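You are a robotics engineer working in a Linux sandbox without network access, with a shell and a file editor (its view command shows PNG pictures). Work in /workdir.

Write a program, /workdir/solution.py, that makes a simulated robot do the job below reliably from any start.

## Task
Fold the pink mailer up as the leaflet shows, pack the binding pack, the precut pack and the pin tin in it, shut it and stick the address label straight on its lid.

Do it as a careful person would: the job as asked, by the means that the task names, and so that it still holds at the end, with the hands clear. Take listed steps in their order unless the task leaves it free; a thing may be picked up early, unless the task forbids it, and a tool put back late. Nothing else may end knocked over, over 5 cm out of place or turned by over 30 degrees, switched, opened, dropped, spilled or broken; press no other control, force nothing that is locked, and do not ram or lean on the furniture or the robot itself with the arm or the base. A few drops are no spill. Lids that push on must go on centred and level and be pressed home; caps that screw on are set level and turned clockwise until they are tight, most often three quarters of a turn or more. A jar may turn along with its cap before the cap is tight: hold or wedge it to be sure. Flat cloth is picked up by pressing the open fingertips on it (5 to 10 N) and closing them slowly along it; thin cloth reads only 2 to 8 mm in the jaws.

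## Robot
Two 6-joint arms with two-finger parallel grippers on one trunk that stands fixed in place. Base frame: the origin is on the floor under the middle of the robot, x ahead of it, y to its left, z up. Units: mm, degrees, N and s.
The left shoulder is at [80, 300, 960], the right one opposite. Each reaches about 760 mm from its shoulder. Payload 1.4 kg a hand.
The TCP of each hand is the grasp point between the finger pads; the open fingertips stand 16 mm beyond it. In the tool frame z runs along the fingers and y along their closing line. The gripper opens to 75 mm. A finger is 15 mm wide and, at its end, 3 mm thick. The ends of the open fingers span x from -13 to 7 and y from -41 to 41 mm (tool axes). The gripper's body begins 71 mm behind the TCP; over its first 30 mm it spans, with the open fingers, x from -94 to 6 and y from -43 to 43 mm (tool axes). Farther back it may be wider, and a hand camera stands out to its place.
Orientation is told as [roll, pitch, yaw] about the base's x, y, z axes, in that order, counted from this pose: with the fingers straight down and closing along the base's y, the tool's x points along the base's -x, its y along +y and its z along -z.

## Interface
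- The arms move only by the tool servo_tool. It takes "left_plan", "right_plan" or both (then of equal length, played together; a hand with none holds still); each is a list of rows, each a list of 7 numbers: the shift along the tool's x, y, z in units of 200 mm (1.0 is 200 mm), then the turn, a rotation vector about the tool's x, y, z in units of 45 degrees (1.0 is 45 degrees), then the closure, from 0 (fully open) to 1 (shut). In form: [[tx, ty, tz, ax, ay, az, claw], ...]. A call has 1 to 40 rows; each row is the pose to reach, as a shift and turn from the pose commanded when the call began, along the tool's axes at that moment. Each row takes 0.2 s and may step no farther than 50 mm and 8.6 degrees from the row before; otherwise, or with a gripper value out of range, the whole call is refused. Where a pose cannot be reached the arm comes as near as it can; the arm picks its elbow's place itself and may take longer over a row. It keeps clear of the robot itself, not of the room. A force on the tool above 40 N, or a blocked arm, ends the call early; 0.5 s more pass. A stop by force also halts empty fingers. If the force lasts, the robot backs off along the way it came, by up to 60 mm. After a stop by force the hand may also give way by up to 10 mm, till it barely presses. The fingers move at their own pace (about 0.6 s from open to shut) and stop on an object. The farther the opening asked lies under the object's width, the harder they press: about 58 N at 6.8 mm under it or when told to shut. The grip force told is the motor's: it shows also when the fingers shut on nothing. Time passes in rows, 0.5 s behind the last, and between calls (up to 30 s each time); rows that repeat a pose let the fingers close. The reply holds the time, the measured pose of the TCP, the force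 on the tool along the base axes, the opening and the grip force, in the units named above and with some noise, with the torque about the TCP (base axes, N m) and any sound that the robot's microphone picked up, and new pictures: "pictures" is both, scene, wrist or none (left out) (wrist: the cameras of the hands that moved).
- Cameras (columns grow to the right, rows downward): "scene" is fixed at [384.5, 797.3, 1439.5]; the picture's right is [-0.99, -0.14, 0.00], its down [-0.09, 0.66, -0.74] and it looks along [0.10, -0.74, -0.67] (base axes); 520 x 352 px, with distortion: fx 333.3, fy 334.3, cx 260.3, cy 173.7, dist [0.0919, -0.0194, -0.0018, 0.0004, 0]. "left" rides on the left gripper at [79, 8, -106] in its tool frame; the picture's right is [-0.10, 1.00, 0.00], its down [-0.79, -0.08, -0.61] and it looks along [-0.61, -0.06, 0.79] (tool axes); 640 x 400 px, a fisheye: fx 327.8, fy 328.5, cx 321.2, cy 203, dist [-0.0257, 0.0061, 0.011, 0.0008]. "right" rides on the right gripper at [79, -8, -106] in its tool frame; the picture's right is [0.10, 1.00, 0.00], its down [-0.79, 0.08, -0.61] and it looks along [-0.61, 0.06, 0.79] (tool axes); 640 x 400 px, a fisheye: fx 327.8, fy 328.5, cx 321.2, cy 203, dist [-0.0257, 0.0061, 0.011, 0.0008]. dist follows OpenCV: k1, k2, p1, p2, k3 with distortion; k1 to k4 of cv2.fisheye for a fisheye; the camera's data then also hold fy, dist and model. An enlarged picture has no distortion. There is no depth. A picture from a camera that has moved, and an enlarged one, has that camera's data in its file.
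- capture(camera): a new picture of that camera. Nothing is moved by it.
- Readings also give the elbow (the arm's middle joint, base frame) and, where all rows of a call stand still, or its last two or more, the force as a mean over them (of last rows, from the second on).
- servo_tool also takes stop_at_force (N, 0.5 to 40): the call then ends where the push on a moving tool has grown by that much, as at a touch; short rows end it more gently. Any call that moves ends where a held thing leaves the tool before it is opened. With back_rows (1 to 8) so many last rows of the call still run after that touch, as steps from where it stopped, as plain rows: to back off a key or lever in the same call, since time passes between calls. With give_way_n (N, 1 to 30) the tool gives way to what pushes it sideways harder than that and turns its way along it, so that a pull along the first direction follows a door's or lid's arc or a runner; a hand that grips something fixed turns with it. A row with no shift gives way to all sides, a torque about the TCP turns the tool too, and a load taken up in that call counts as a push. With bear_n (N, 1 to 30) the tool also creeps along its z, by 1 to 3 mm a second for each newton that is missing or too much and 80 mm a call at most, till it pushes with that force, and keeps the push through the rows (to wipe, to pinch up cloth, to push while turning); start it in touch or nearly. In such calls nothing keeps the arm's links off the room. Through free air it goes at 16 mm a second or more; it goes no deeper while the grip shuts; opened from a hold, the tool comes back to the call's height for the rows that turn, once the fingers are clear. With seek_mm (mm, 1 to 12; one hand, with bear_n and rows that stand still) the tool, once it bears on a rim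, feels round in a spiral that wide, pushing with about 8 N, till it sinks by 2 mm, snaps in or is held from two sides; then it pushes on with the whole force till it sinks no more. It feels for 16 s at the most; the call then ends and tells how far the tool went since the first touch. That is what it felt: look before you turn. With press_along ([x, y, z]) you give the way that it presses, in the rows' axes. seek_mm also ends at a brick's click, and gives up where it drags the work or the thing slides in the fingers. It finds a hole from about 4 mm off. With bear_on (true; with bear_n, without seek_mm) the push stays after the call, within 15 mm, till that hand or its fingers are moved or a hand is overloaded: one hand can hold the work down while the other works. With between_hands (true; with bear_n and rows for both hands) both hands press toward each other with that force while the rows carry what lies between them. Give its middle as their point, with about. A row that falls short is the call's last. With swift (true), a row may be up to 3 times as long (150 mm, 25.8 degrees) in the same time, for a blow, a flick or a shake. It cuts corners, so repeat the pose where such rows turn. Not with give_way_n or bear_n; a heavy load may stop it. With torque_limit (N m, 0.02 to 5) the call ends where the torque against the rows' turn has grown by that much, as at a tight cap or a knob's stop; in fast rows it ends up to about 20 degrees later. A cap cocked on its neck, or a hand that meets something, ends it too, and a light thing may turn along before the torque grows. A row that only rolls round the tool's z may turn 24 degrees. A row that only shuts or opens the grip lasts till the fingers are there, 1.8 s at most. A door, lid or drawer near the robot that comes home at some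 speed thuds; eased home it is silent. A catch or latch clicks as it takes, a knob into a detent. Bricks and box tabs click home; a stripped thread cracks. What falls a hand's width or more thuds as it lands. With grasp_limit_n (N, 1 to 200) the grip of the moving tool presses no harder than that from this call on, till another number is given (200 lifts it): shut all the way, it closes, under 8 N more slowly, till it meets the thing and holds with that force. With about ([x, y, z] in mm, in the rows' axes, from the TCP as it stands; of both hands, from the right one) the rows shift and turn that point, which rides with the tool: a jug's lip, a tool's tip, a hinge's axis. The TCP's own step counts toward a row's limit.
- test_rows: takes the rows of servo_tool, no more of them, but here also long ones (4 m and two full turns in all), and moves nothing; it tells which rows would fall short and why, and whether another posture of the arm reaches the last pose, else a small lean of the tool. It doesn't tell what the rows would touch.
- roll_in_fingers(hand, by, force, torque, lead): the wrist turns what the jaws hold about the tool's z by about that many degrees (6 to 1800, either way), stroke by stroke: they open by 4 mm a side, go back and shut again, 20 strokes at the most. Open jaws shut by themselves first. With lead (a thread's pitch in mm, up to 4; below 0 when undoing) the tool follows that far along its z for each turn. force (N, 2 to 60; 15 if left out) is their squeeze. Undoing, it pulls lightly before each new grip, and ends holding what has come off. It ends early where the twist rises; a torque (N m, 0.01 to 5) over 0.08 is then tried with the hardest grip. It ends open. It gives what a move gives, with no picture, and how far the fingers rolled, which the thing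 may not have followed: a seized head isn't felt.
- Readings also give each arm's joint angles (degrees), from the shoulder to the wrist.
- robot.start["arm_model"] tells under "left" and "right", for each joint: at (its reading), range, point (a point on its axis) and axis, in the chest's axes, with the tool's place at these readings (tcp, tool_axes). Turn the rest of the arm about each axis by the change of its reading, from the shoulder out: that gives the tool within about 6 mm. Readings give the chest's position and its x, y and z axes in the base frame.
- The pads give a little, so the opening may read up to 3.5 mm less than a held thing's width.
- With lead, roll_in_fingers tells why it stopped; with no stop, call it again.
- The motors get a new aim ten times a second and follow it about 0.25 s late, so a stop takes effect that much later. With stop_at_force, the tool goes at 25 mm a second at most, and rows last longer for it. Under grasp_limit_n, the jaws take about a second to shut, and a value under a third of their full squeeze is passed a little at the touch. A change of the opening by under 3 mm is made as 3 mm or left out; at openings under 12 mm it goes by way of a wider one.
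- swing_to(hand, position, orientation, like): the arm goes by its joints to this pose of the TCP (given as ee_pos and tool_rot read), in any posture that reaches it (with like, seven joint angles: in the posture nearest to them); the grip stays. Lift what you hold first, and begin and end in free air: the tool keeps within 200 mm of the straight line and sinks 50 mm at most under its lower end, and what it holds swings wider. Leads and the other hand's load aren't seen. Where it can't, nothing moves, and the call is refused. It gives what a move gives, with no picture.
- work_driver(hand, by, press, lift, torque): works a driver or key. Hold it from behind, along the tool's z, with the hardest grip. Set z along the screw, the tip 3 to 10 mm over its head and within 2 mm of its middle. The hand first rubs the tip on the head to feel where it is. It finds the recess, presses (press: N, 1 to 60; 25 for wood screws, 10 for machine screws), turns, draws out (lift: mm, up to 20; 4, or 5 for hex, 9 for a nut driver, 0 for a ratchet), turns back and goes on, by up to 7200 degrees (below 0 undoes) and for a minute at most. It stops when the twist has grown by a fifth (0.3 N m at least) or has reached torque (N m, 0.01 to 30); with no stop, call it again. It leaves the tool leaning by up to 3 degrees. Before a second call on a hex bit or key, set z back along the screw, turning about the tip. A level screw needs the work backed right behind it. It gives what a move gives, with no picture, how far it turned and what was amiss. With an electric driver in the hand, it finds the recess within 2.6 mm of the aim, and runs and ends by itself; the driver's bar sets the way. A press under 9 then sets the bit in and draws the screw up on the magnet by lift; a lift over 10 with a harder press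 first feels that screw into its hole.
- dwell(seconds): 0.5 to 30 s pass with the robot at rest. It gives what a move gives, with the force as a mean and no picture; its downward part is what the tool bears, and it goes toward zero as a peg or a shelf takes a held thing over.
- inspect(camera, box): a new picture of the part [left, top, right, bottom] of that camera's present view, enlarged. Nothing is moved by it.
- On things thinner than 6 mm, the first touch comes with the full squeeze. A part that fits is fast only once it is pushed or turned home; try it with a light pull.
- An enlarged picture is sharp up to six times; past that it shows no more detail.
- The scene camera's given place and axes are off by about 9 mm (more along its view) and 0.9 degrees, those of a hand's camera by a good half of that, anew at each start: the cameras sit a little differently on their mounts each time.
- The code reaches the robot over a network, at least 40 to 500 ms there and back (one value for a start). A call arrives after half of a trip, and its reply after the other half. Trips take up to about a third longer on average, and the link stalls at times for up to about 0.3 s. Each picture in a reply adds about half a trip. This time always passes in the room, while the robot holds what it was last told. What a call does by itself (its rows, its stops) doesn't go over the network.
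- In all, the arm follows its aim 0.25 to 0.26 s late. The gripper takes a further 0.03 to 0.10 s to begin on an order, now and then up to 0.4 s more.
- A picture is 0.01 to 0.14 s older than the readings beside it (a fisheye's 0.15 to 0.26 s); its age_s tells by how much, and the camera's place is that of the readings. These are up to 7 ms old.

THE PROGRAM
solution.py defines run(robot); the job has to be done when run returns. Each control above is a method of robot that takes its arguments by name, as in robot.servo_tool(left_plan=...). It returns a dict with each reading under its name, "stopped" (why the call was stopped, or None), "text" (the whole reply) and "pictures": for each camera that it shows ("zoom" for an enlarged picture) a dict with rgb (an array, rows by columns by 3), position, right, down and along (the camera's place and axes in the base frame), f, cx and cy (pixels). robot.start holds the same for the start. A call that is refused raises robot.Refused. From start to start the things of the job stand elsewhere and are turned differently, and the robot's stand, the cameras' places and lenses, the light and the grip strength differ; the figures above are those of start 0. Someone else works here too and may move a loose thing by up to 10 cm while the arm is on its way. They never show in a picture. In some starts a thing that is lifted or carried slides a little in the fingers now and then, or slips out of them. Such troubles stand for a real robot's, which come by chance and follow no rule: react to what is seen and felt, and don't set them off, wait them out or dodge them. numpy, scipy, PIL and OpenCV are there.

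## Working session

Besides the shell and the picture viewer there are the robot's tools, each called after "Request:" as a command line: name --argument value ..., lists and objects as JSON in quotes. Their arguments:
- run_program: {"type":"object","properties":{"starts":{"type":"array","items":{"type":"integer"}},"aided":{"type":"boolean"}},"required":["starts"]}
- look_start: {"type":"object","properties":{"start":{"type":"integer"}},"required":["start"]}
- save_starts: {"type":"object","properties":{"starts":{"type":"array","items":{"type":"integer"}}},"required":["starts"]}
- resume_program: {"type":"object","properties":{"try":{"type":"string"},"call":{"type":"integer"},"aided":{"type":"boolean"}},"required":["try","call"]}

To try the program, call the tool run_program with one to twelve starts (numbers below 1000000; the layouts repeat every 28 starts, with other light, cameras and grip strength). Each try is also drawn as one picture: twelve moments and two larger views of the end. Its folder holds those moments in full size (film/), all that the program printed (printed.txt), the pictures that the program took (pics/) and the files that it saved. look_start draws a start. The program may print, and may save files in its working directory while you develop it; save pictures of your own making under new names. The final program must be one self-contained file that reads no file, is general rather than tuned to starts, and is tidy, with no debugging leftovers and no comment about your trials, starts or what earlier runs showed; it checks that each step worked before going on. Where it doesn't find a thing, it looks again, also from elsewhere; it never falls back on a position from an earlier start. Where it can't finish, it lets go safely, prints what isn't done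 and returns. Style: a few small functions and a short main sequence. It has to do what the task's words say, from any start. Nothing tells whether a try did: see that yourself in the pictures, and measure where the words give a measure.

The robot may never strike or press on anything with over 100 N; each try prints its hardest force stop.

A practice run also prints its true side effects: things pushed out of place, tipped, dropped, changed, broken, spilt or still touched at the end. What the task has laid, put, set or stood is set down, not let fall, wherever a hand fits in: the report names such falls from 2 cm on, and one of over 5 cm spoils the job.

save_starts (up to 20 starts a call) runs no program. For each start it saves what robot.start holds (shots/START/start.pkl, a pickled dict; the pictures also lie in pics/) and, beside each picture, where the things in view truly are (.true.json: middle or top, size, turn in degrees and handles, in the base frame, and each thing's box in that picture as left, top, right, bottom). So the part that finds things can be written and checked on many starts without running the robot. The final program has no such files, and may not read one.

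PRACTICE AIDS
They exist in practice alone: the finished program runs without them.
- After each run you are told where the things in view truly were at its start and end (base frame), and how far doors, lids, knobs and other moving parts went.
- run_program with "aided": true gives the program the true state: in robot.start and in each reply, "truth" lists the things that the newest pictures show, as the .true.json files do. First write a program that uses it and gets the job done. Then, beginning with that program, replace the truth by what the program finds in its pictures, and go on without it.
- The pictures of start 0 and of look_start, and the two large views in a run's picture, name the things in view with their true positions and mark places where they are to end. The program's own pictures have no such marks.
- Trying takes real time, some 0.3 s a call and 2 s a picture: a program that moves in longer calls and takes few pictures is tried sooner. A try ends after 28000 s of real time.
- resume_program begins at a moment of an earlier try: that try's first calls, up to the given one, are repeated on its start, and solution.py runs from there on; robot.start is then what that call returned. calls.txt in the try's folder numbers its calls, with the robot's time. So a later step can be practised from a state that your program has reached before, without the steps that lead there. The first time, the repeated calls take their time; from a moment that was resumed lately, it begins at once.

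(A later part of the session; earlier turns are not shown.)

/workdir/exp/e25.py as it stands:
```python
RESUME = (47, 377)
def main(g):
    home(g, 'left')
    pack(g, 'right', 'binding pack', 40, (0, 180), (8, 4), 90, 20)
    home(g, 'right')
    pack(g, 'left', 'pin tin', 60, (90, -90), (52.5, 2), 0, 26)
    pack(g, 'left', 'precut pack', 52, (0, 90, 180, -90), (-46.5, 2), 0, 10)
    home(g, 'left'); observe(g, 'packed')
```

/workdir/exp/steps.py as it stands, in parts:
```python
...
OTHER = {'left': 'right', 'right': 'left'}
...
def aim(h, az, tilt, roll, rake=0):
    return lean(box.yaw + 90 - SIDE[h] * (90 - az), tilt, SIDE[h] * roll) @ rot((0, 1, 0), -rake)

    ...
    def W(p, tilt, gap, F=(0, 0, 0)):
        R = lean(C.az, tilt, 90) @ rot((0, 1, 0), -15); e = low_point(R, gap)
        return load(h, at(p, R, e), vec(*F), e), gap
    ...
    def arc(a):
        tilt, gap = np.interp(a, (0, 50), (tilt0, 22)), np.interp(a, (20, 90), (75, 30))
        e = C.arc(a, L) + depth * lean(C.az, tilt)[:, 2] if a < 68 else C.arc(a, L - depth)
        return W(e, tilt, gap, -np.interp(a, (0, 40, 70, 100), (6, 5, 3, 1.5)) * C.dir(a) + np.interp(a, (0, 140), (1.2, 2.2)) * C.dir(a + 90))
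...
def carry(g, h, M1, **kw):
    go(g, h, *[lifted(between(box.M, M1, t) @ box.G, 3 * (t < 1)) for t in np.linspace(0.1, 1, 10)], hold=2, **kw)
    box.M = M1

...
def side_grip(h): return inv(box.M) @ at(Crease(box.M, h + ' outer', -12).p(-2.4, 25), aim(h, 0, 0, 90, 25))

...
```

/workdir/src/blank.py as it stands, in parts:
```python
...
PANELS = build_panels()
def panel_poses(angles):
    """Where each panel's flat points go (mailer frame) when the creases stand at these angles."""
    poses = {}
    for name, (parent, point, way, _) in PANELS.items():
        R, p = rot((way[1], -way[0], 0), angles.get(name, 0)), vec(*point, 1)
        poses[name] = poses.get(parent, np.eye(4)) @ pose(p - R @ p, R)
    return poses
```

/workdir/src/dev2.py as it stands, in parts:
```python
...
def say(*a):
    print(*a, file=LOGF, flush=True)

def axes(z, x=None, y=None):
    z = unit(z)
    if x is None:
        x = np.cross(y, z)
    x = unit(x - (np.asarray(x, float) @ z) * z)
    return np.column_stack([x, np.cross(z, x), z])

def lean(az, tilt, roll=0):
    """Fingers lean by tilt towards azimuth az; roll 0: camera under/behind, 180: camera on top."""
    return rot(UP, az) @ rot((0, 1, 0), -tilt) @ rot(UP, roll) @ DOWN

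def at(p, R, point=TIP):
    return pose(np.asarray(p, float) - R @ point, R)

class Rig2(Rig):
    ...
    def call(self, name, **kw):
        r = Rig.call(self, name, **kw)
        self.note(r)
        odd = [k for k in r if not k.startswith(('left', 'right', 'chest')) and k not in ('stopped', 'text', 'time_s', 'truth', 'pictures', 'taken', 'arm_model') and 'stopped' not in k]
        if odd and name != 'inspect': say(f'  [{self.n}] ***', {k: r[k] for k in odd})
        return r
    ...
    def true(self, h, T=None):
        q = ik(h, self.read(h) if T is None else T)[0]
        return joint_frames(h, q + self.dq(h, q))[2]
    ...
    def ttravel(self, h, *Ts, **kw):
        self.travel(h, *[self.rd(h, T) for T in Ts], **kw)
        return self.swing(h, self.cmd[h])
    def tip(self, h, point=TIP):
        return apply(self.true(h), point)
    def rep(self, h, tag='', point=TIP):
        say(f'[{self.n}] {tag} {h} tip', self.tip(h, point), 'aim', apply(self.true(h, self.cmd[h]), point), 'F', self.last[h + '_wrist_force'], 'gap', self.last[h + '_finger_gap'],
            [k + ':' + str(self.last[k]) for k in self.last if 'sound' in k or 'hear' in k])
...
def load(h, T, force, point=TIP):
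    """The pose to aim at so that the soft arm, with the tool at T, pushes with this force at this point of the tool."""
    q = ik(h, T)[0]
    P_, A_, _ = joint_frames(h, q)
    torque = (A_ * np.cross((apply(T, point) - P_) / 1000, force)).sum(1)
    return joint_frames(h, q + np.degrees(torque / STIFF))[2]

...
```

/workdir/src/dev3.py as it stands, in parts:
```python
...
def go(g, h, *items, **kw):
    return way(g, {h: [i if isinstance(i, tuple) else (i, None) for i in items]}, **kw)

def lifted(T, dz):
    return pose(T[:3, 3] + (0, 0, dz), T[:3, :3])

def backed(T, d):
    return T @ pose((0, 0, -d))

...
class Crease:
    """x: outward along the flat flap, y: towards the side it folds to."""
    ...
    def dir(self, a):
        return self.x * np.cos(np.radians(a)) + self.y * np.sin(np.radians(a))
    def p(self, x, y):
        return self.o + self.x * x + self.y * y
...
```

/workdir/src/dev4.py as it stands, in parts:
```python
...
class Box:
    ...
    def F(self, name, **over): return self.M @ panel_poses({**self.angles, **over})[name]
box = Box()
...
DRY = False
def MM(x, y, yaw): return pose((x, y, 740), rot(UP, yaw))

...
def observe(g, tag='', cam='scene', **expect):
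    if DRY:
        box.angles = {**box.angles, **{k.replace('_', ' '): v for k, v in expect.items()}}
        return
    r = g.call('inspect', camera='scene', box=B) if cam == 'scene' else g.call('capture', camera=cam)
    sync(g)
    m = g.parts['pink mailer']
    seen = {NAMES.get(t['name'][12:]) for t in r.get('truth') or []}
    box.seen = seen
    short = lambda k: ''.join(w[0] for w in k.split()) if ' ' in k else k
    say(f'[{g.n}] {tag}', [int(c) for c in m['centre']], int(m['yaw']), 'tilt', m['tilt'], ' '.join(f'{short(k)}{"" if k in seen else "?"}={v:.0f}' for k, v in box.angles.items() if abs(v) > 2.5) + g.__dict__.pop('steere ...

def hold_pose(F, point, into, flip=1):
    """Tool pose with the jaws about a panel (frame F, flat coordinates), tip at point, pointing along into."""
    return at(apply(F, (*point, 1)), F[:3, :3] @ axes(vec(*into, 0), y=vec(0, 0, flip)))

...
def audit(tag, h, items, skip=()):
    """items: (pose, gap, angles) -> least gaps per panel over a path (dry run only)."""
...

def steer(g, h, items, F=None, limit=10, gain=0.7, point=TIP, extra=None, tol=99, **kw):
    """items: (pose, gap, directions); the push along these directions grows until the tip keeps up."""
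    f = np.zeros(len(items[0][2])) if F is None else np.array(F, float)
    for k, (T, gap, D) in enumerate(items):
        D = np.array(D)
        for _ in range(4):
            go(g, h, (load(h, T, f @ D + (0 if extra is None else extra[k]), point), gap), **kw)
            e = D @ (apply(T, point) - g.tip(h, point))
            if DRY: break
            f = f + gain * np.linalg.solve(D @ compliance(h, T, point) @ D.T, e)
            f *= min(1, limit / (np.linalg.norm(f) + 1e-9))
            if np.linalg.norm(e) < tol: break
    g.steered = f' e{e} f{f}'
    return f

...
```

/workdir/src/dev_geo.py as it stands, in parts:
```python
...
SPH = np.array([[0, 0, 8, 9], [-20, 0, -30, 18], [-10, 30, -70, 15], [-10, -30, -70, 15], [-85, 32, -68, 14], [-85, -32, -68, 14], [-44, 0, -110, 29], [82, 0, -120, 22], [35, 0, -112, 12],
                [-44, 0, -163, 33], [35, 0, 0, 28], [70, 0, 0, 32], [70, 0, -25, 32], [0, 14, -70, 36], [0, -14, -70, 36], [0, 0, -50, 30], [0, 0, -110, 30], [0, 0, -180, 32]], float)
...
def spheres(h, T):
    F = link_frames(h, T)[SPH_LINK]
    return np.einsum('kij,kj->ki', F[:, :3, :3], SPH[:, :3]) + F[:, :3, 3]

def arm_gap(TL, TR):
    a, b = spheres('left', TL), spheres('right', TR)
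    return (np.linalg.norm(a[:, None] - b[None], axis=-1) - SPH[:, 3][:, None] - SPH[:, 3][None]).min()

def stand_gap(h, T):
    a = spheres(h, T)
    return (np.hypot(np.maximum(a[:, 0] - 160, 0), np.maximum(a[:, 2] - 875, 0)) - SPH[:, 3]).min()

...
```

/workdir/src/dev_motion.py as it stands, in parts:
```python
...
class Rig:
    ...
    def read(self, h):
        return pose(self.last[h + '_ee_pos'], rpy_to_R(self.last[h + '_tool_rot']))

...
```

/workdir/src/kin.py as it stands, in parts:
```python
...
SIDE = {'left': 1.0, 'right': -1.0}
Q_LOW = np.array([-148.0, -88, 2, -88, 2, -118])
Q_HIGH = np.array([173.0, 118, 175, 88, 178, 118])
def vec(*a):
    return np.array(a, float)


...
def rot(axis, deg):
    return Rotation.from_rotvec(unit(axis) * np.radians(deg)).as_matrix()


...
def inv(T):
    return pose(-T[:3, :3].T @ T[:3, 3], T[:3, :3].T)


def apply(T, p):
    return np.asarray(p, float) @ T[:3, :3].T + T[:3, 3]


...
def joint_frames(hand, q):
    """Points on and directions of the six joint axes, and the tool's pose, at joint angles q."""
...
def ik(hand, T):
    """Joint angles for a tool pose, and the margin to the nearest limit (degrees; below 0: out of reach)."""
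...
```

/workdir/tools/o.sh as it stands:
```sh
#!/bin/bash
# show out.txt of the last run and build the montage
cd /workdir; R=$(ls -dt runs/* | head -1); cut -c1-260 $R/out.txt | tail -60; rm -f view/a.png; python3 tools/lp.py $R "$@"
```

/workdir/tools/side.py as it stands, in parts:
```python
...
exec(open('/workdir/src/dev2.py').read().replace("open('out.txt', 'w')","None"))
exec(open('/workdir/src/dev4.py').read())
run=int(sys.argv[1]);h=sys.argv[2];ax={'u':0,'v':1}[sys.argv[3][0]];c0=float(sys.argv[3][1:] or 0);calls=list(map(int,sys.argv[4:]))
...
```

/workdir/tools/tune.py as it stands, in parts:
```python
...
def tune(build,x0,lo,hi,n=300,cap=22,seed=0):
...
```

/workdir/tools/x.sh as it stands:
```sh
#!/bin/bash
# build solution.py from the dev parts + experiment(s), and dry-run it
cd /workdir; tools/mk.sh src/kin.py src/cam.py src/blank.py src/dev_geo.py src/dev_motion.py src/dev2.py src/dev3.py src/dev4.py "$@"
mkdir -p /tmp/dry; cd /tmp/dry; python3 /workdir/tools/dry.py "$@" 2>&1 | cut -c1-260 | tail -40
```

View /workdir/view/a.png

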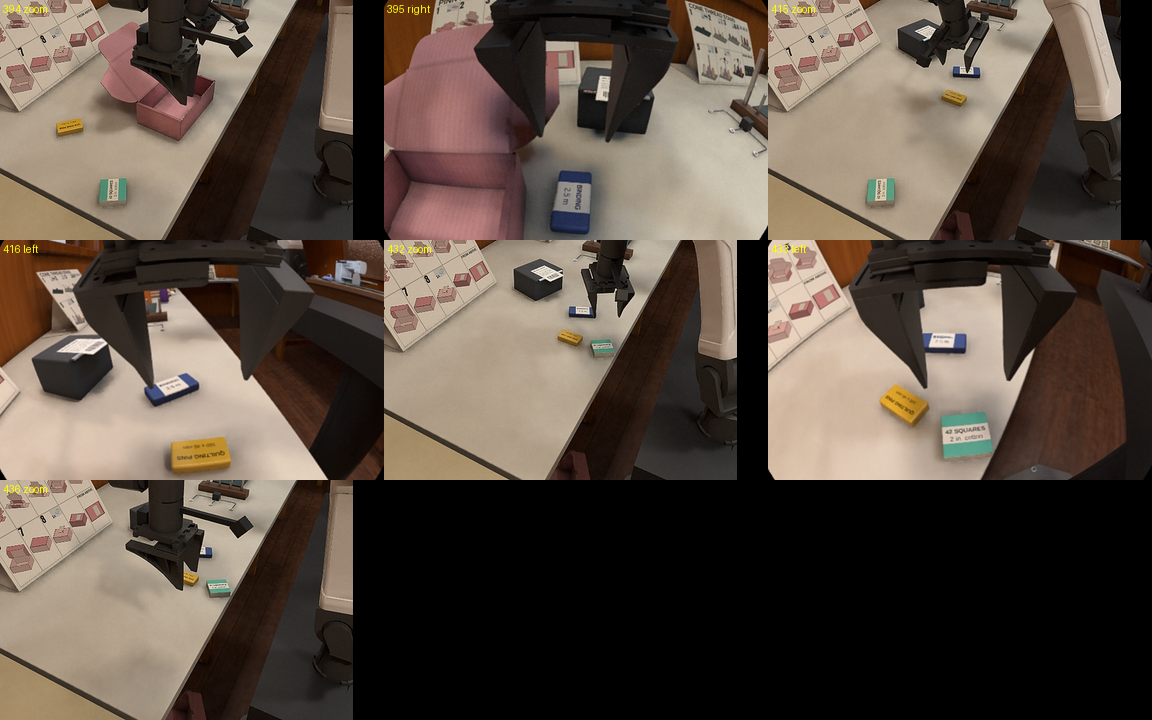

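```bash
cd /workdir
cat > exp/steps2.py <<'E'
from scipy.spatial import cKDTree
XYZ = np.eye(3)
def reach(g, h, T, gap=None, tol=2):
    return steer(g, h, [(T, gap, XYZ)], None, limit=3, tol=tol, hold=1)

def panel_points(name):
    poly = np.array(PANELS[name][3], np.float32); lo, hi = poly.min(0), poly.max(0)
    P = [(u, v, 1) for u in np.linspace(lo[0], hi[0], int((hi[0] - lo[0]) / 12) + 2) for v in np.linspace(lo[1], hi[1], int((hi[1] - lo[1]) / 12) + 2) if cv2.pointPolygonTest(poly, (u, v), True) > -3]
    return np.array(P)
CLOUD = {n: panel_points(n) for n in PANELS}

def route(g, h, T, claw=None, held=0):
    tree = cKDTree(np.vstack([apply(box.M @ P, CLOUD[n]) for n, P in panel_poses(box.angles).items()]))
    other = g.true(OTHER[h], g.cmd[OTHER[h]])
    gap = 75 * (1 - min(g.claw[h], g.claw[h] if claw is None else claw))
    def room(T):
        c = np.vstack([spheres(h, T), apply(T, [(0, s * gap / 2, z) for s in (1, -1) for z in (10, -25)] + [(-45, 0, -35), (0, 0, 10)])])
        r = np.concatenate([SPH[:, 3], (9, 14, 9, 14, 20, held)])
        return min((tree.query(c)[0] - r).min(), (c[:, 2] - r).min() - 740, stand_gap(h, T), arm_gap(*((T, other) if h == 'left' else (other, T))))
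    def least(qs):
        return min(room(joint_frames(h, a + (b - a) * t)[2]) for a, b in zip(qs, qs[1:]) for t in np.linspace(0, 1, int(np.abs(b - a).max() / 4) + 2))
    T0 = g.true(h, g.cmd[h]); q0, q1 = ik(h, T0)[0], ik(h, T)[0]
    want = min(room(T0), room(T), 25) - 3
    def drawn(q, k): return q + k * vec(0, -22, 8, 10, 0, 0)
    options = [[], [drawn(q0, 1), drawn(q1, 1)], [drawn(q0, 1)], [drawn(q1, 1)], [drawn(q0, 2), drawn(q1, 2)], [drawn(q0, 3), drawn(q1, 3)]]
    best = (-99, None)
    for via in options:
        via = [np.clip(q, Q_LOW + 8, Q_HIGH - 8) for q in via]
        m = least([q0, *via, q1])
        if m > best[0]: best = (m, via)
        if m >= want: break
    if best[0] < want: say('   route', h, 'room', int(best[0]), 'want', int(want), 'via', len(best[1]))
    g.ttravel(h, *[joint_frames(h, q)[2] for q in best[1]], T, claw=claw)

def pack(g, h, name, width, across, slot, place_az, rake):
    t = g.parts[name]; p = vec(*t['centre'][:2], 747)
    az0 = np.degrees(np.arctan2(p[1] - 300 * SIDE[h], p[0] - 60))
    az = min((t['yaw'] + a for a in across), key=lambda a: abs((a - az0 + 180) % 360 - 180))
    T = at(p, lean(az, rake)); P = at(box.W(*slot, 8), lean(box.yaw + place_az, rake))
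    route(g, h, lifted(backed(T, 30), 40), claw=0)
    go(g, h, lifted(T, 25), step=25); reach(g, h, T)
    go(g, h, (g.true(h, g.cmd[h]), 0), hold=6, grasp_limit_n=12); g.rep(h, 'grip ' + name)
    go(g, h, lifted(T, 20), lifted(backed(T, 30), 40), step=20)
    route(g, h, lifted(P, 95), held=40)
    audit(name, h, [(lifted(P, d), width + 5, {}) for d in (0, 20, 40)])
    reach(g, h, lifted(P, 25)); reach(g, h, P); g.rep(h, 'set')
    go(g, h, (g.true(h, g.cmd[h]), width + 6), hold=2)
    go(g, h, lifted(P, 100), step=20); observe(g, name)
    if not DRY:
        g.call('capture', camera=h); t = g.parts[name]; say('   ', apply(inv(box.M), t['centre']), t['yaw'] - box.yaw, t['tilt'])

def home(g, h): route(g, h, at((300, 300 * SIDE[h], 930), lean(0, 0)))
E
tools/x.sh exp/steps.py exp/steps2.py exp/e25.py
```

```text
   audit binding pack right {'base': (3, 34), 'table': (5, 36)}
   !! [394] line [6, 40, 33] left ik 4 q=[ -4.  64.  41.  58.  72. -44.]
   !! [396] line [6, 41] left ik 4 q=[ -3.  70.  40.  53.  73. -43.]
   !! [397] line [6, 41, 4] left ik 5 q=[ -3.  72.  42.  49.  73. -43.]
   !! [398] line [6, 42] left ik 5 q=[ -3.  72.  42.  49.  73. -43.]
   !! [399] line [6, 43] left ik 4 q=[ -3.  70.  40.  52.  73. -43.]
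   !! [400] line [6, 44, 33] left ik 4 q=[ 41.  61.  40.  69.  68. -62.]
   audit pin tin left {'base': (3, 32), 'left top': (127, 6), 'left inner': (122, 6), 'table': (5, 34)}
   !! [402] line [6, 46, 4] left ik 6 q=[ 41.  61.  45.  63.  68. -62.]
   !! [405] line [6, 48] left ik 3 q=[ 41.  61.  39.  70.  68. -62.]
   !! [406] line [7, 40, 33] left ik 4 q=[ 38.  60.  41.  69.  69. -59.]
   !! [412] line [7, 44, 33] left ik 3 q=[ 36.  35.  53.  85.  82. -69.]
   audit precut pack left {'base': (4, 36), 'table': (6, 38)}
   !! [417] line [7, 48] left ik 6 q=[ 36.  58.  44.  77.  82. -69.]
```

Request:
resume_program --try "047_start19" --call 377 --aided true

```text
start 19: the program ran to its end; ended at 824 s after 60 calls; force stops 0; side effects: none; picture: runs/049_start19/film.png
truly, at the start (base frame, mm): pink mailer middle [411.0, 90.0, 741.0], turned -89.0 degrees; binding pack middle [485.0, -311.0, 748.0], turned 176.0 degrees; pink mailer inside top [415.0, 90.0, 742.0], turned -89.0 degrees; precut pack middle [427.0, 412.0, 748.0], turned -58.0 degrees; pin tin middle [625.0, 305.0, 748.0], turned 48.0 degrees; address label middle [595.0, -123.0, 815.0], turned -109.0 degrees; pink mailer left front ear middle [321.0, 205.0, 741.0], turned to -0.0 degrees (shut 90.0, open 0.0); pink mailer right front ear middle [324.0, -28.0, 741.0], turned to -0.0 degrees (shut 90.0, open 0.0); pink mailer left outer wall middle [409.0, 214.0, 741.0], turned to -0.0 degrees (shut 90.0, open 0.0); pink mailer left wall top middle [409.0, 247.0, 741.0], turned to 0.0 degrees (shut 90.0, open 0.0); pink mailer right wall top middle [413.0, -68.0, 741.0], turned to 0.0 degrees (shut 90.0, open 0.0); pink mailer right inner wall middle [413.0, -101.0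, 741.0], turned to 0.0 degrees (shut 90.0, open 0.0); pink mailer front wall middle [321.0, 88.0, 741.0], turned to 0.0 degrees (shut 90.0, open 0.0); pink mailer right outer wall middle [412.0, -35.0, 741.0], turned to -0.0 degrees (shut 90.0, open 0.0); pink mailer left inner wall middle [408.0, 280.0, 741.0], turned to 0.0 degrees (shut 90.0, open 0.0); pink mailer left back ear middle [497.0, 208.0, 741.0], turned to 0.0 degrees (shut 90.0, open 0.0)
truly, at the end (base frame, mm): pink mailer middle [450.0, -20.0, 741.0], turned -104.0 degrees; binding pack middle [454.0, -32.0, 750.0], turned 166.0 degrees; pink mailer inside top [454.0, -21.0, 742.0], turned -104.0 degrees; precut pack middle [460.0, 27.0, 750.0], turned 166.0 degrees; pin tin middle [436.0, -76.0, 750.0], turned -13.0 degrees; pink mailer right wall top middle [428.0, -108.0, 803.0], turned to 88.7 degrees (shut 90.0, open 0.0); pink mailer right front ear middle [396.0, -100.0, 771.0], turned to 89.5 degrees (shut 90.0, open 0.0); pink mailer right outer wall middle [428.0, -111.0, 772.0], turned to 89.6 degrees (shut 90.0, open 0.0); pink mailer right inner wall middle [429.0, -106.0, 773.0], turned to 91.7 degrees (shut 90.0, open 0.0); cone pin middle [460.0, -525.0, 784.0], turned -90.0 degrees; pink mailer left wall top middle [472.0, 69.0, 803.0], turned to 88.3 degrees (shut 90.0, open 0.0); pink mailer left outer wall middle [473.0, 71.0, 772.0], turned to 89.6 degrees (shut 90.0, open 0.0); pink mailer left inner wall middle [472.0, 67.0, 773.0], turned to 92.1 degrees (shut 90.0, open 0.0); thread guide middle [535.0, -428.0, 753.0], turned -180.0 degrees; cone pin middle [505.0, -525.0, 784.0], turned -90.0 degrees; pink mailer left back ear middle [504.0, 61.0, 771.0], turned to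 89.5 degrees (shut 90.0, open 0.0)
truly, parts that move: pink mailer left front ear turns from 90 (shut) to 0 (open) degrees: -0 at the start, -0 to 89.5 on the way, 89.5 at the end; pink mailer right front ear turns from 90 (shut) to 0 (open) degrees: -0 at the start, -0 to 89.5 on the way, 89.5 at the end; pink mailer left outer wall turns from 90 (shut) to 0 (open) degrees: -0 at the start, -0 to 89.6 on the way, 89.6 at the end; pink mailer left wall top turns from 90 (shut) to 0 (open) degrees: 0 at the start, 0 to 88.3 on the way, 88.3 at the end; pink mailer right wall top turns from 90 (shut) to 0 (open) degrees: 0 at the start, 0 to 88.7 on the way, 88.7 at the end; pink mailer right inner wall turns from 90 (shut) to 0 (open) degrees: 0 at the start, 0 to 91.7 on the way, 91.7 at the end; pink mailer front wall turns from 90 (shut) to 0 (open) degrees: 0 at the start, 0 to 89.2 on the way, 89.2 at the end; pink mailer right outer wall turns from 90 (shut) to 0 (open) degrees: -0 at the start, -0 to 89.6 on the way, 89.6 at the end
```

```bash
cd /workdir && tools/o.sh 4 0.45
```

```text
[384] grip binding pack right tip [ 484.8 -310.5  747.3] aim [ 485.1 -311.   746.9] F [0.6, -0.2, 0.3] gap 39.0 []
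[391] set right tip [451.3 -28.7 749.2] aim [452.5 -28.7 746.5] F [-1.7, -0.6, 1.1] gap 39.0 []
[394] binding pack [450, -20, 741] -104 tilt 0 lt=88 rt=89 li=92 lo=90 lfe?=90 rfe=90 ri=92 ro=90 lbe?=90 rbe=90 back=89 front=89 lid=-45 e[ 0.6 -0.1 -1.2] f[ 0.6  0.2 -1.2]
    [10.7  6.8 10. ] 270.0 0
[403] grip pin tin left tip [622.4 304.9 742.4] aim [624.6 304.2 744.4] F [2.1, 0.7, -0.3] gap 59.7 []
[411] set left tip [439.6 -72.4 749.4] aim [439.7 -70.5 745.2] F [0.8, -1.2, 1.8] gap 59.7 []
[414] pin tin [450, -20, 741] -104 tilt 0 lt=88 rt=89 li=92 lo?=90 lfe?=90 rfe=90 ri=92 ro=90 lbe?=90 rbe=90 back=89 front=89 lid=-45 e[-0.4  1.  -1.4] f[ 0.3 -0.2 -1.1]
    [57.7 -0.  10. ] 91.0 0
[421] grip precut pack left tip [426.1 412.9 745.6] aim [426.1 413.3 745.3] F [0.4, -0.6, 0.1] gap 51.1 []
[430] set left tip [463.4  23.7 750.6] aim [462.7  25.5 739.9] F [-1.4, 0.4, 3.7] gap 51.1 []
[433] precut pack [450, -20, 741] -104 tilt 0 lt=88 rt=89 li=92 lo=90 lfe?=90 rfe=90 ri=92 ro=90 lbe?=90 rbe?=90 back=89 front=89 lid=-45 e[-0.2  0.9 -2.6] f[ 0.8 -0.3 -2.9]
    [-48.   -1.7  10. ] 270.0 0
[437] packed [450, -20, 741] -104 tilt 0 lt=88 rt=89 li=92 lo=90 lfe?=90 rfe=90 ri=92 ro=90 lbe?=90 rbe?=90 back?=89 front?=89 lid?=-45
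7 (1152, 360)
```

View /workdir/view/a.png

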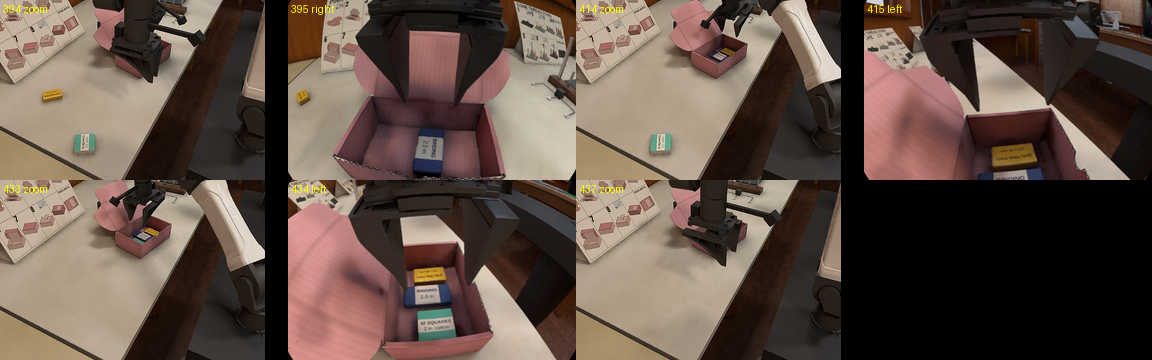

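```bash
cd /workdir
cat >> tools/tune.py <<'E'
WALLS={'front':90,'back':90}
for s in SIDE: WALLS.update({f'{s} {k}':90 for k in ('outer','top','inner','front ear','back ear')})
def wall_grip(h,v=-12): return at(Crease(box.M, h + ' outer', v).p(-2.4, 25), aim(h, 0, 0, 90, 25))
E
cat > /tmp/t2.py <<'E'
exec(open('/workdir/tools/tune.py').read())
for lid in (-45,-15):
 for M in (MM(450,-20,-104),MM(400,0,-90),MM(400,0,-115)):
  box.M=M;print('lid',lid,'M',M[:2,3],round(box.yaw))
  A0={**WALLS,'lid':lid};C=Crease(M,'right wing',190,A0);e=box.F('lid',**A0)[:3,1]
  for flip in (1,-1):
    def build(x):
        dip,rake=np.radians(x);out=[]
        R=axes(np.cos(rake)*(-C.x*np.cos(dip)-C.y*np.sin(dip))-e*np.sin(rake),y=flip*(C.y*np.cos(dip)-C.x*np.sin(dip)))
        for th,p,gap in [(0,C.arc(-15,42,5),50),(45,C.arc(45,42,5),50),(90,C.arc(90,42,5),50),(120,C.p(-25,45),50),(150,C.p(-50,27),30)]:
            out.append(dict(h='right',T=at(p,R,vec(1,flip*gap/2,18)),gap=gap,M=M,angles={**A0,'right wing':th},free=['right wing','lid'],other=wall_grip('left')))
        return out
    tune(build,[10,15],[-15,-30],[40,60],n=50)
E
python3 /tmp/t2.py
```

```text
lid -45 M [450. -20.] -104
[25. -9.] 3.8 {'right wing': 6, 'table': 19, 'lid': 8, 'tuck': 14}
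[ 1. -3.] -19.0 {'ik6': -14, 'right wing': 6, 'table': -17, 'lid': 6, 'back': 0, 'right outer': 0, 'right top': 2, 'right inner': 2, 'right back ear': 0}
lid -45 M [400.   0.] -90
[25. -9.] 3.8 {'right wing': 6, 'table': 19, 'lid': 8, 'tuck': 14}
[  9. -10.] -19.3 {'ik6': -15, 'right wing': 6, 'table': -17, 'lid': 6, 'back': 0, 'right outer': 0, 'right top': 0, 'right inner': 0, 'right back ear': 0, 'base': 19, 'right front ear': 17}
lid -45 M [400.   0.] -115
[25. -7.] 3.2 {'ik4': 11, 'right wing': 6, 'lid': 8, 'tuck': 12}
[14. -5.] -26.5 {'ik6': -26, 'right wing': 6, 'table': -8, 'lid': 9, 'back': 6, 'right outer': 0, 'right top': 0, 'right inner': 4, 'right back ear': 2}
lid -15 M [450. -20.] -104
[25. -0.] 2.1 {'ik4': 14, 'right wing': 6, 'lid': 8, 'tuck': 6}
[  5. -10.] -38.1 {'ik4': -36, 'right wing': 6, 'table': -16, 'lid': 6, 'ik6': -34, 'back': 0, 'right outer': 0, 'right top': 0, 'right inner': 0, 'right front ear': 0, 'right back ear': 0, 'base': 20}
lid -15 M [400.   0.] -90
[25. -3.] 2.4 {'ik4': 9, 'right wing': 6, 'lid': 8, 'tuck': 9}
[-2. 27.] 3.2 {'ik4': 12, 'right wing': 9, 'lid': 8, 'ik6': 7, 'tuck': 13}
lid -15 M [400.   0.] -115
[14.  7.] 1.4 {'ik4': 16, 'right wing': 6, 'lid': 9, 'tuck': 4}
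[-6. -3.] -44.3 {'ik4': -42, 'right wing': 12, 'table': 4, 'lid': 11, 'ik6': -39, 'back': 1, 'right outer': 0, 'right top': 0, 'right inner': 0, 'right back ear': 0, 'right front ear': 16}
```

```bash
cd /workdir && cat >> exp/steps2.py <<'E'

def hold_wall(g, h):
    box.G = side_grip(h); T = box.M @ box.G
    route(g, h, lifted(T, 70), claw=1 - 28 / 75)
    go(g, h, lifted(T, 45)); reach(g, h, T)
    go(g, h, (g.true(h, g.cmd[h]), 0), hold=6, grasp_limit_n=20); g.rep(h, 'hold')

def drop_wall(g, h):
    T = box.M @ box.G
    go(g, h, T, (T, 25), hold=2); go(g, h, lifted(T, 75))

def wrap(g, h, name, along, dip, rake, flip, peak, r=42, dwell=1):
    C = Crease(box.M, name, along, box.angles); M0 = box.M
    side = flip * -SIDE[h]
    R = axes(-C.dir(dip), y=side * C.dir(dip + 90)) @ rot((0, 1, 0), rake)
    def T(a, slack, r=r, behind=3):
        p = C.arc(a, r, behind); gap = float(np.clip((p - C.o) @ C.dir(dip + 90) + 1 + slack, 20, 74))
        return at(p, R, vec(1, side * gap / 2, 18)), gap
    angles = [*np.arange(0, peak - 10, 15), peak]
    path = [T(a, np.interp(a, (dip + 100, peak), (28, 0)), behind=np.interp(a, (0, 90), (6, 1))) for a in angles]
    entry = [T(-25, 28, r + 45), T(-25, 28)]
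    audit(name, h, [(*p, {}) for p in entry]); audit(name, h, [(*p, {name: a}) for p, a in zip(path, angles)])
    route(g, h, entry[0][0], claw=1 - entry[0][1] / 75)
    go(g, h, *entry, step=20)
    f = None
    for k in range(0, len(path), 3):
        f = steer(g, h, [(*p, [C.dir(a + 90), C.dir(a)]) for p, a in zip(path[k:k + 3], angles[k:k + 3])], f, limit=3); observe(g, f'{name} {angles[k:k + 3][-1]}'); box.M = M0
    for _ in range(dwell): g.call('dwell', seconds=30)
    leave = [T(peak - 20, 25), T(110, 28), T(85, 28)]
    go(g, h, *leave, (backed(leave[-1][0], 55), 74), step=15); observe(g, 'free', **{name: 90})
E
cat > exp/e26.py <<'E'
RESUME = (49, 437)
def main(g):
    hold_wall(g, 'left'); carry(g, 'left', MM(420, 0, -90)); observe(g, 'carried')
    wrap(g, 'right', 'right wing', 190, 22, 0, 1, 152)
    hold_wall_r = box.G; drop_wall(g, 'left'); home(g, 'left')
    hold_wall(g, 'right')
    wrap(g, 'left', 'left wing', 190, 22, 0, 1, 152)
    home(g, 'left'); drop_wall(g, 'right'); home(g, 'right'); observe(g, 'end')
E
tools/x.sh exp/steps.py exp/steps2.py exp/e26.py
```

```text
   audit right wing right {'right wing': (4, 8)}
   audit right wing right {'right wing': (0, 4), 'lid': (0, 4)}
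   audit left wing left {'left wing': (4, 8)}
   audit left wing left {'left wing': (0, 4), 'lid': (0, 4)}
```

Request:
resume_program --try "049_start19" --call 437 --aided true

```text
start 19: the program ran to its end; ended at 982 s after 67 calls; force stops 0; side effects: none; picture: runs/050_start19/film.png
truly, at the start (base frame, mm): pink mailer middle [411.0, 90.0, 741.0], turned -89.0 degrees; binding pack middle [485.0, -311.0, 748.0], turned 176.0 degrees; pink mailer inside top [415.0, 90.0, 742.0], turned -89.0 degrees; precut pack middle [427.0, 412.0, 748.0], turned -58.0 degrees; pin tin middle [625.0, 305.0, 748.0], turned 48.0 degrees; address label middle [595.0, -123.0, 815.0], turned -109.0 degrees; pink mailer left front ear middle [321.0, 205.0, 741.0], turned to -0.0 degrees (shut 90.0, open 0.0); pink mailer right front ear middle [324.0, -28.0, 741.0], turned to -0.0 degrees (shut 90.0, open 0.0); pink mailer left outer wall middle [409.0, 214.0, 741.0], turned to -0.0 degrees (shut 90.0, open 0.0); pink mailer left wall top middle [409.0, 247.0, 741.0], turned to 0.0 degrees (shut 90.0, open 0.0); pink mailer right wall top middle [413.0, -68.0, 741.0], turned to 0.0 degrees (shut 90.0, open 0.0); pink mailer right inner wall middle [413.0, -101.0, 741.0], turned to 0.0 degrees (shut 90.0, open 0.0); pink mailer front wall middle [321.0, 88.0, 741.0], turned to 0.0 degrees (shut 90.0, open 0.0); pink mailer right outer wall middle [412.0, -35.0, 741.0], turned to -0.0 degrees (shut 90.0, open 0.0); pink mailer left inner wall middle [408.0, 280.0, 741.0], turned to 0.0 degrees (shut 90.0, open 0.0); pink mailer left back ear middle [497.0, 208.0, 741.0], turned to 0.0 degrees (shut 90.0, open 0.0)
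truly, at the end (base frame, mm): pink mailer middle [420.0, -4.0, 741.0], turned -88.0 degrees; binding pack middle [427.0, -14.0, 750.0], turned -178.0 degrees; pink mailer inside top [424.0, -4.0, 742.0], turned -88.0 degrees; precut pack middle [416.0, 47.0, 750.0], turned -177.0 degrees; pin tin middle [421.0, -60.0, 750.0], turned 2.0 degrees; pink mailer left wall top middle [417.0, 87.0, 803.0], turned to 87.8 degrees (shut 90.0, open 0.0); pink mailer right wall top middle [423.0, -95.0, 803.0], turned to 88.4 degrees (shut 90.0, open 0.0); pink mailer left front ear middle [384.0, 86.0, 771.0], turned to 89.5 degrees (shut 90.0, open 0.0); pink mailer left outer wall middle [417.0, 89.0, 772.0], turned to 89.6 degrees (shut 90.0, open 0.0); pink mailer left lid wing middle [507.0, 105.0, 853.0], turned to 22.7 degrees (shut 90.0, open 0.0); pink mailer right outer wall middle [423.0, -98.0, 772.0], turned to 89.6 degrees (shut 90.0, open 0.0); pink mailer left inner wall middle [417.0, 85.0, 773.0], turned to 92.4 degrees (shut 90.0, open 0.0); pink mailer right inner wall middle [422.0, -93.0, 773.0], turned to 92.0 degrees (shut 90.0, open 0.0); pink mailer right lid wing middle [502.0, -91.0, 862.0], turned to 79.9 degrees (shut 90.0, open 0.0); pink mailer right back ear middle [455.0, -94.0, 770.0], turned to 89.5 degrees (shut 90.0, open 0.0); cone pin middle [460.0, -525.0, 784.0], turned -90.0 degrees
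truly, parts that move: pink mailer left front ear turns from 90 (shut) to 0 (open) degrees: -0 at the start, -0 to 90 on the way, 89.5 at the end; pink mailer right front ear turns from 90 (shut) to 0 (open) degrees: -0 at the start, -0 to 90 on the way, 89.5 at the end; pink mailer left outer wall turns from 90 (shut) to 0 (open) degrees: -0 at the start, -0 to 90.4 on the way, 89.6 at the end; pink mailer left wall top turns from 90 (shut) to 0 (open) degrees: 0 at the start, 0 to 88.5 on the way, 87.8 at the end; pink mailer right wall top turns from 90 (shut) to 0 (open) degrees: 0 at the start, 0 to 89 on the way, 88.4 at the end; pink mailer right inner wall turns from 90 (shut) to 0 (open) degrees: 0 at the start, 0 to 92 on the way, 92 at the end; pink mailer front wall turns from 90 (shut) to 0 (open) degrees: 0 at the start, 0 to 89.5 on the way, 89.5 at the end; pink mailer right outer wall turns from 90 (shut) to 0 (open) degrees: -0 at the start, -0 to 90.4 on the way, 89.6 at the end
```

```bash
cd /workdir && tools/o.sh 4 0.45 | sed 's/ [lr][tio]?\?=[89][0-9]//g; s/ [lr][fb]e?\?=[89][0-9]//g'
```

```text
[443] hold left tip [459.7  70.8 765.7] aim [459.5  71.6 763.9] F [-0.9, 1.4, 0.4] gap 6.2 []
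[445] carried [421, -2, 741] -90 tilt 0 back=89 front=89 lid=-45 e[-0.5  0.6 -1.4] f[ 0.3 -0.1 -1.1]
[452] right wing 30 [421, -2, 742] -90 tilt 1 rw=10 back=90 front=89 lid?=-45 e[1.2 0.6] f[1.2 1.1]
[456] right wing 75 [421, -2, 743] -90 tilt 1 rw=37 back=90 front=89 lid?=-45 e[1.7 0.1] f[ 1.9 -0.1]
[460] right wing 120 [421, -1, 741] -90 tilt 0 rw=110 back=90 front=89 lid=-36 e[0.7 3.3] f[ 2.6 -0.2]
[463] right wing 152 [421, -1, 741] -90 tilt 0 rw=136 back=90 front=89 lid=-51 e[-3.1  4.1] f[1.8 0.8]
[466] free [421, 0, 741] -89 tilt 0 rw=82 back=90 front=89 lid?=-52
[476] hold right tip [411.1 -90.8 765.5] aim [410.2 -91.7 764.1] F [-1.4, -0.6, 0.8] gap 6.2 []
[483] left wing 30 [422, -1, 742] -89 tilt 1 rw=82 back=90 front=89 lw=6 lid?=-50 e[0.1 0.1] f[0.9 1.1]
[487] left wing 75 [424, -3, 743] -90 tilt 1 rw=82 back=90 front=89 lw=26 lid?=-50 e[ 1.6 -0. ] f[ 2.1 -0.4]
[491] left wing 120 [427, -8, 743] -91 tilt 1 rw=83 back=90 front=89 lw=38 lid?=-50 e[4.4 9.3] f[2.9 0.7]
[494] left wing 152 [427, -12, 741] -91 tilt 0 rw=82 back?=90 front=89 lw=43 lid=-28 e[-2.8  6.1] f[2.2 2.1]
[497] free [420, -4, 741] -88 tilt 0 rw=80 back=91 front=90 lw=23 lid?=-28
[504] end [420, -4, 741] -88 tilt 0 rw=80 back?=91 front?=90 lw=23 lid?=-42
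12 (1060, 540)
```

View /workdir/view/a.png

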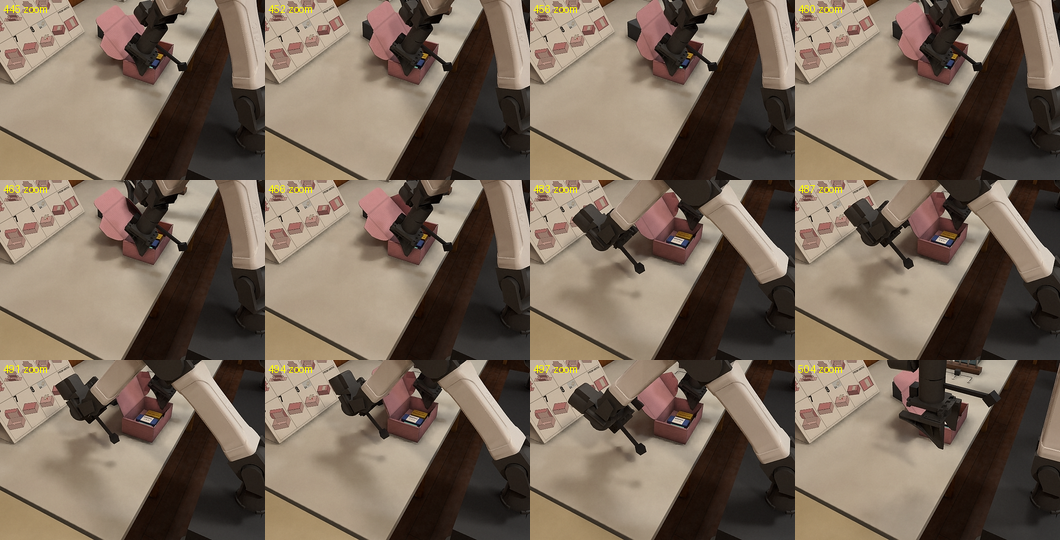

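```bash
cd /workdir
python3 - <<'E'
s=open('/workdir/src/dev4.py').read()
s=s.replace("extra=None, tol=99, **kw):","extra=None, tol=99, rides=None, **kw):")
s=s.replace("""        for _ in range(4):
            go(g, h, (load(h, T, f @ D + (0 if extra is None else extra[k]), point), gap), **kw)
            e = D @ (apply(T, point) - g.tip(h, point))
""","""        now = (lambda: g.true(rides[0]) @ inv(rides[1]) @ T) if rides else (lambda: T)
        for _ in range(4):
            go(g, h, (load(h, now(), f @ D + (0 if extra is None else extra[k]), point), gap), **kw)
            e = D @ (apply(now(), point) - g.tip(h, point))
""")
s=s.replace("for k, v in box.angles.items() if abs(v) > 2.5)","for k, v in box.angles.items() if abs(v) > 2.5 and (abs(v - 90) > 3.5 or k.split()[-1] in ('wing', 'tuck', 'lid')))")
open('/workdir/src/dev4.py','w').write(s)
s=open('/workdir/exp/steps2.py').read()
s=s.replace("    f = None\n    for k in range(0, len(path), 3):","    f = None; rides = OTHER[h], g.true(OTHER[h])\n    for k in range(0, len(path), 3):").replace("f, limit=3); observe(g, f'{name} {angles","f, limit=4, rides=rides, tol=5); observe(g, f'{name} {angles")
s+='''
def clamp(g, h, T, gap=40, back=60):
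    audit('clamp', h, [(backed(T, d), gap, {}) for d in (0, 20, 40, back)])
    route(g, h, backed(T, back), claw=1 - gap / 75)
    go(g, h, backed(T, 20), step=20); reach(g, h, T)
    go(g, h, (g.true(h, g.cmd[h]), 0), hold=6, grasp_limit_n=30); g.rep(h, 'clamp'); observe(g, 'clamped')

def unclamp(g, h, gap=30, back=60):
    T = g.true(h)
    go(g, h, T, (T, gap), hold=2); go(g, h, backed(T, back), step=20)

def corner(h, rake=28):
    s = -SIDE[h]; a = np.radians(rake)
    return hold_pose(box.F('lid'), (s * 48, 224), (-s * np.cos(a), -np.sin(a)), s)
'''
open('/workdir/exp/steps2.py','w').write(s)
E
cat > exp/e27.py <<'E'
RESUME = (50, 445)
def main(g):
    box.G = side_grip('left'); drop_wall(g, 'left')
    clamp(g, 'left', corner('left'))
    wrap(g, 'right', 'right wing', 190, 15, 0, 1, 156)
    unclamp(g, 'left'); observe(g, 'free')
    clamp(g, 'right', corner('right'))
    wrap(g, 'left', 'left wing', 190, 15, 0, 1, 156)
E
tools/x.sh exp/steps.py exp/steps2.py exp/e27.py
```

```text
   audit clamp left {}
  UNREACH left [  5.6  82.6  13.8 120.8  24.3 -80.4] -63.92423682103055
ABORT
```

```bash
cd /workdir && cat > /tmp/t2.py <<'E'
exec(open('/workdir/tools/tune.py').read())
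exec(open('/workdir/exp/steps2.py').read())
for lid in (-45,-25,-10):
  box.angles={**WALLS,'lid':lid}
  for M in (MM(420,0,-90),MM(380,0,-90),MM(400,0,-75),MM(400,0,-60)):
    box.M=M
    print(lid,M[:2,3],round(box.yaw),[(rk,int(min(ik('left',backed(corner('left',rk),d))[1] for d in (0,45)))) for rk in (0,10,20,30,45,60,90)])
E
python3 /tmp/t2.py
```

```text
-45 [420.   0.] -90 [(0, 0), (10, -28), (20, -46), (30, -61), (45, -81), (60, -99), (90, -124)]
-45 [380.   0.] -90 [(0, 0), (10, -17), (20, -26), (30, -41), (45, -61), (60, -79), (90, -106)]
-45 [400.   0.] -75 [(0, 11), (10, 7), (20, 12), (30, -11), (45, -34), (60, -58), (90, -95)]
-45 [400.   0.] -60 [(0, 0), (10, 18), (20, 16), (30, 19), (45, 8), (60, -22), (90, -69)]
-25 [420.   0.] -90 [(0, 0), (10, 7), (20, -10), (30, -18), (45, -36), (60, -53), (90, -82)]
-25 [380.   0.] -90 [(0, 0), (10, 7), (20, 11), (30, -4), (45, -19), (60, -35), (90, -66)]
-25 [400.   0.] -75 [(0, 12), (10, 12), (20, 18), (30, 25), (45, 8), (60, -16), (90, -58)]
-25 [400.   0.] -60 [(0, 0), (10, 25), (20, 26), (30, 30), (45, 39), (60, 12), (90, -39)]
-10 [420.   0.] -90 [(0, 0), (10, 8), (20, 17), (30, 18), (45, 2), (60, -14), (90, -46)]
-10 [380.   0.] -90 [(0, 1), (10, 8), (20, 17), (30, 27), (45, 16), (60, 0), (90, -31)]
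-10 [400.   0.] -75 [(0, 9), (10, 17), (20, 23), (30, 32), (45, 37), (60, 16), (90, -29)]
-10 [400.   0.] -60 [(0, -2), (10, 27), (20, 36), (30, 41), (45, 51), (60, 32), (90, -20)]
```

```bash
cd /workdir && cat > /tmp/t2.py <<'E'
exec(open('/workdir/tools/tune.py').read())
exec(open('/workdir/exp/steps2.py').read())
for M in (MM(420,0,-90),MM(440,0,-105),MM(440,40,-80)):
  box.M=M;print('M',M[:2,3],round(box.yaw))
  for flip in (1,-1):
    def build(x):
        rho,lid,u,dip,rake,s=x;out=[]
        A={**WALLS,'lid':lid,'left wing':90,'right wing':90}
        H=hold_pose(box.F('left wing',**A),(-112,s),(np.cos(np.radians(rho)),-np.sin(np.radians(rho))),flip)
        C=Crease(M,'tuck',u,A);side=-1
        R=axes(-C.dir(dip),y=SD*C.dir(dip+90))@rot((0,1,0),rake)
        for a,r in ((-10,42),(30,42),(70,36),(110,30)):
            p=C.arc(a,r,3);gap=float(np.clip((p-C.o)@C.dir(dip+90)+1+np.interp(a,(60,110),(25,0)),20,74))
            T=at(p,R,vec(1,SD*gap/2,18))
            out.append(dict(h='right',T=T,gap=gap,M=M,angles={**A,'tuck':max(a,0)},free=['tuck','lid'],other=H))
            out.append(dict(h='left',T=H,gap=2,M=M,angles={**A,'tuck':max(a,0)},skip=['left wing']))
        out.append(dict(h='left',T=backed(H,50),gap=25,M=M,angles={**A,'tuck':110},skip=['left wing'],other=T))
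        return out
    for SD in (1,-1):
        print(flip,SD,end=' ');tune(build,[20,-5,30,0,0,185],[-10,-20,0,-10,-30,170],[60,15,50,25,30,205],n=45)
E
python3 /tmp/t2.py
```

```text
M [420.   0.] -90
1 1 [ 60.   9.  34.  -0. -30. 198.] -25.9 {'tuck': 0, 'ik6': -25}
1 -1 [ 60.   8.  21.  -8.  16. 196.] -25.9 {'ik6': -25, 'tuck': 0, 'lid': 13, 'right wing': 21}
-1 1 [ 31.   8.  44.   1. -30. 192.] 0.0 {'tuck': 0}
-1 -1 [ 36.   6.  50.  -0.  20. 192.] -0.8 {'ik6': 6, 'tuck': 0, 'lid': 17, 'right wing': 15}
M [440.   0.] -105
1 1 [ 60.  -0.  33.   3. -30. 194.] -47.0 {'ik4': 10, 'tuck': 0, 'ik6': -47}
1 -1 [ 60.   1.  27.  -5.  10. 194.] -47.0 {'ik6': -47, 'arms': 12, 'tuck': 0, 'lid': 20}
-1 1 [ 42.   9.  44.   1. -30. 192.] 0.0 {'tuck': 0}
-1 -1 [ 58.   0.  50.  -7.  28. 189.] -8.0 {'ik6': -7, 'tuck': 0, 'lid': 11, 'right wing': 9}
M [440.  40.] -80
1 1 [ 60.  13.  41.   6. -29. 202.] -18.8 {'arms': 19, 'tuck': 0, 'ik6': -18}
1 -1 [ 60.  13.  17.  -5.  19. 198.] -18.9 {'ik6': -18, 'tuck': 0, 'lid': 13, 'right wing': 21}
-1 1 [ 42.  15.  41.   3. -30. 195.] 0.0 {'tuck': 0}
-1 -1 [ 24.  13.  30.  12.  19. 199.] -0.3 {'ik6': 10, 'tuck': 0, 'lid': 21}
```

```bash
cd /workdir && cat > /tmp/t2.py <<'E'
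exec(open('/workdir/tools/tune.py').read())
exec(open('/workdir/exp/steps2.py').read())
for M in (MM(420,0,-90),MM(450,0,-75),MM(450,0,-100)):
  box.M=M;print('M',M[:2,3],round(box.yaw))
  for flip in (-1,):
    def build(x):
        rho,lid,u,dip,rake,s=x;out=[]
        A={**WALLS,'lid':lid,'left wing':90,'right wing':90}
        H=hold_pose(box.F('left wing',**A),(-85-32,s),(np.cos(np.radians(rho)),-np.sin(np.radians(rho))),flip)
        C=Crease(M,'tuck',u,A);side=-1
        R=axes(-C.dir(dip),y=SD*C.dir(dip+90))@rot((0,1,0),rake)
        for a,r in ((-10,42),(30,42),(70,36),(90,33),(110,30)):
            p=C.arc(a,r,3);gap=float(np.clip((p-C.o)@C.dir(dip+90)+1+np.interp(a,(60,110),(25,0)),20,74))
            T=at(p,R,vec(1,SD*gap/2,18))
            out.append(dict(h='right',T=T,gap=gap,M=M,angles={**A,'tuck':max(a,0)},free=['tuck','lid'],other=H))
            out.append(dict(h='left',T=H,gap=2,M=M,angles={**A,'tuck':max(a,0)},skip=['left wing']))
        out.append(dict(h='left',T=backed(H,50),gap=25,M=M,angles={**A,'tuck':110},skip=['left wing'],other=T))
        return out
    for SD in (1,-1):
        print(flip,SD,end=' ');tune(build,[0,-15,20,20,-20*SD,172],[-20,-35,0,0,-35,160],[30,10,50,35,35,185],n=45)
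E
python3 /tmp/t2.py
```

```text
M [420.   0.] -90
-1 1 [ 13.   3.  49.  21. -35. 179.] 6.7 {'tuck': 7, 'ik4': 16}
-1 -1 [  1. -16.  20.  22.  28. 173.] 4.1 {'ik6': 5, 'tuck': 8, 'lid': 20, 'right wing': 21}
M [450.   0.] -75
-1 1 [  8.   3.  25.  21. -35. 183.] 8.5 {'ik4': 15, 'tuck': 10, 'ik5': 15}
-1 -1 [ 10.  -0.  46.  26.  20. 179.] 7.9 {'tuck': 8, 'ik5': 19}
M [450.   0.] -100
-1 1 [ 13.  -2.  50.  26. -34. 179.] 7.0 {'tuck': 7}
-1 -1 [ -2. -17.  41.  28.  33. 172.] -0.5 {'ik6': 0, 'tuck': 9, 'lid': 19, 'right wing': 12}
```

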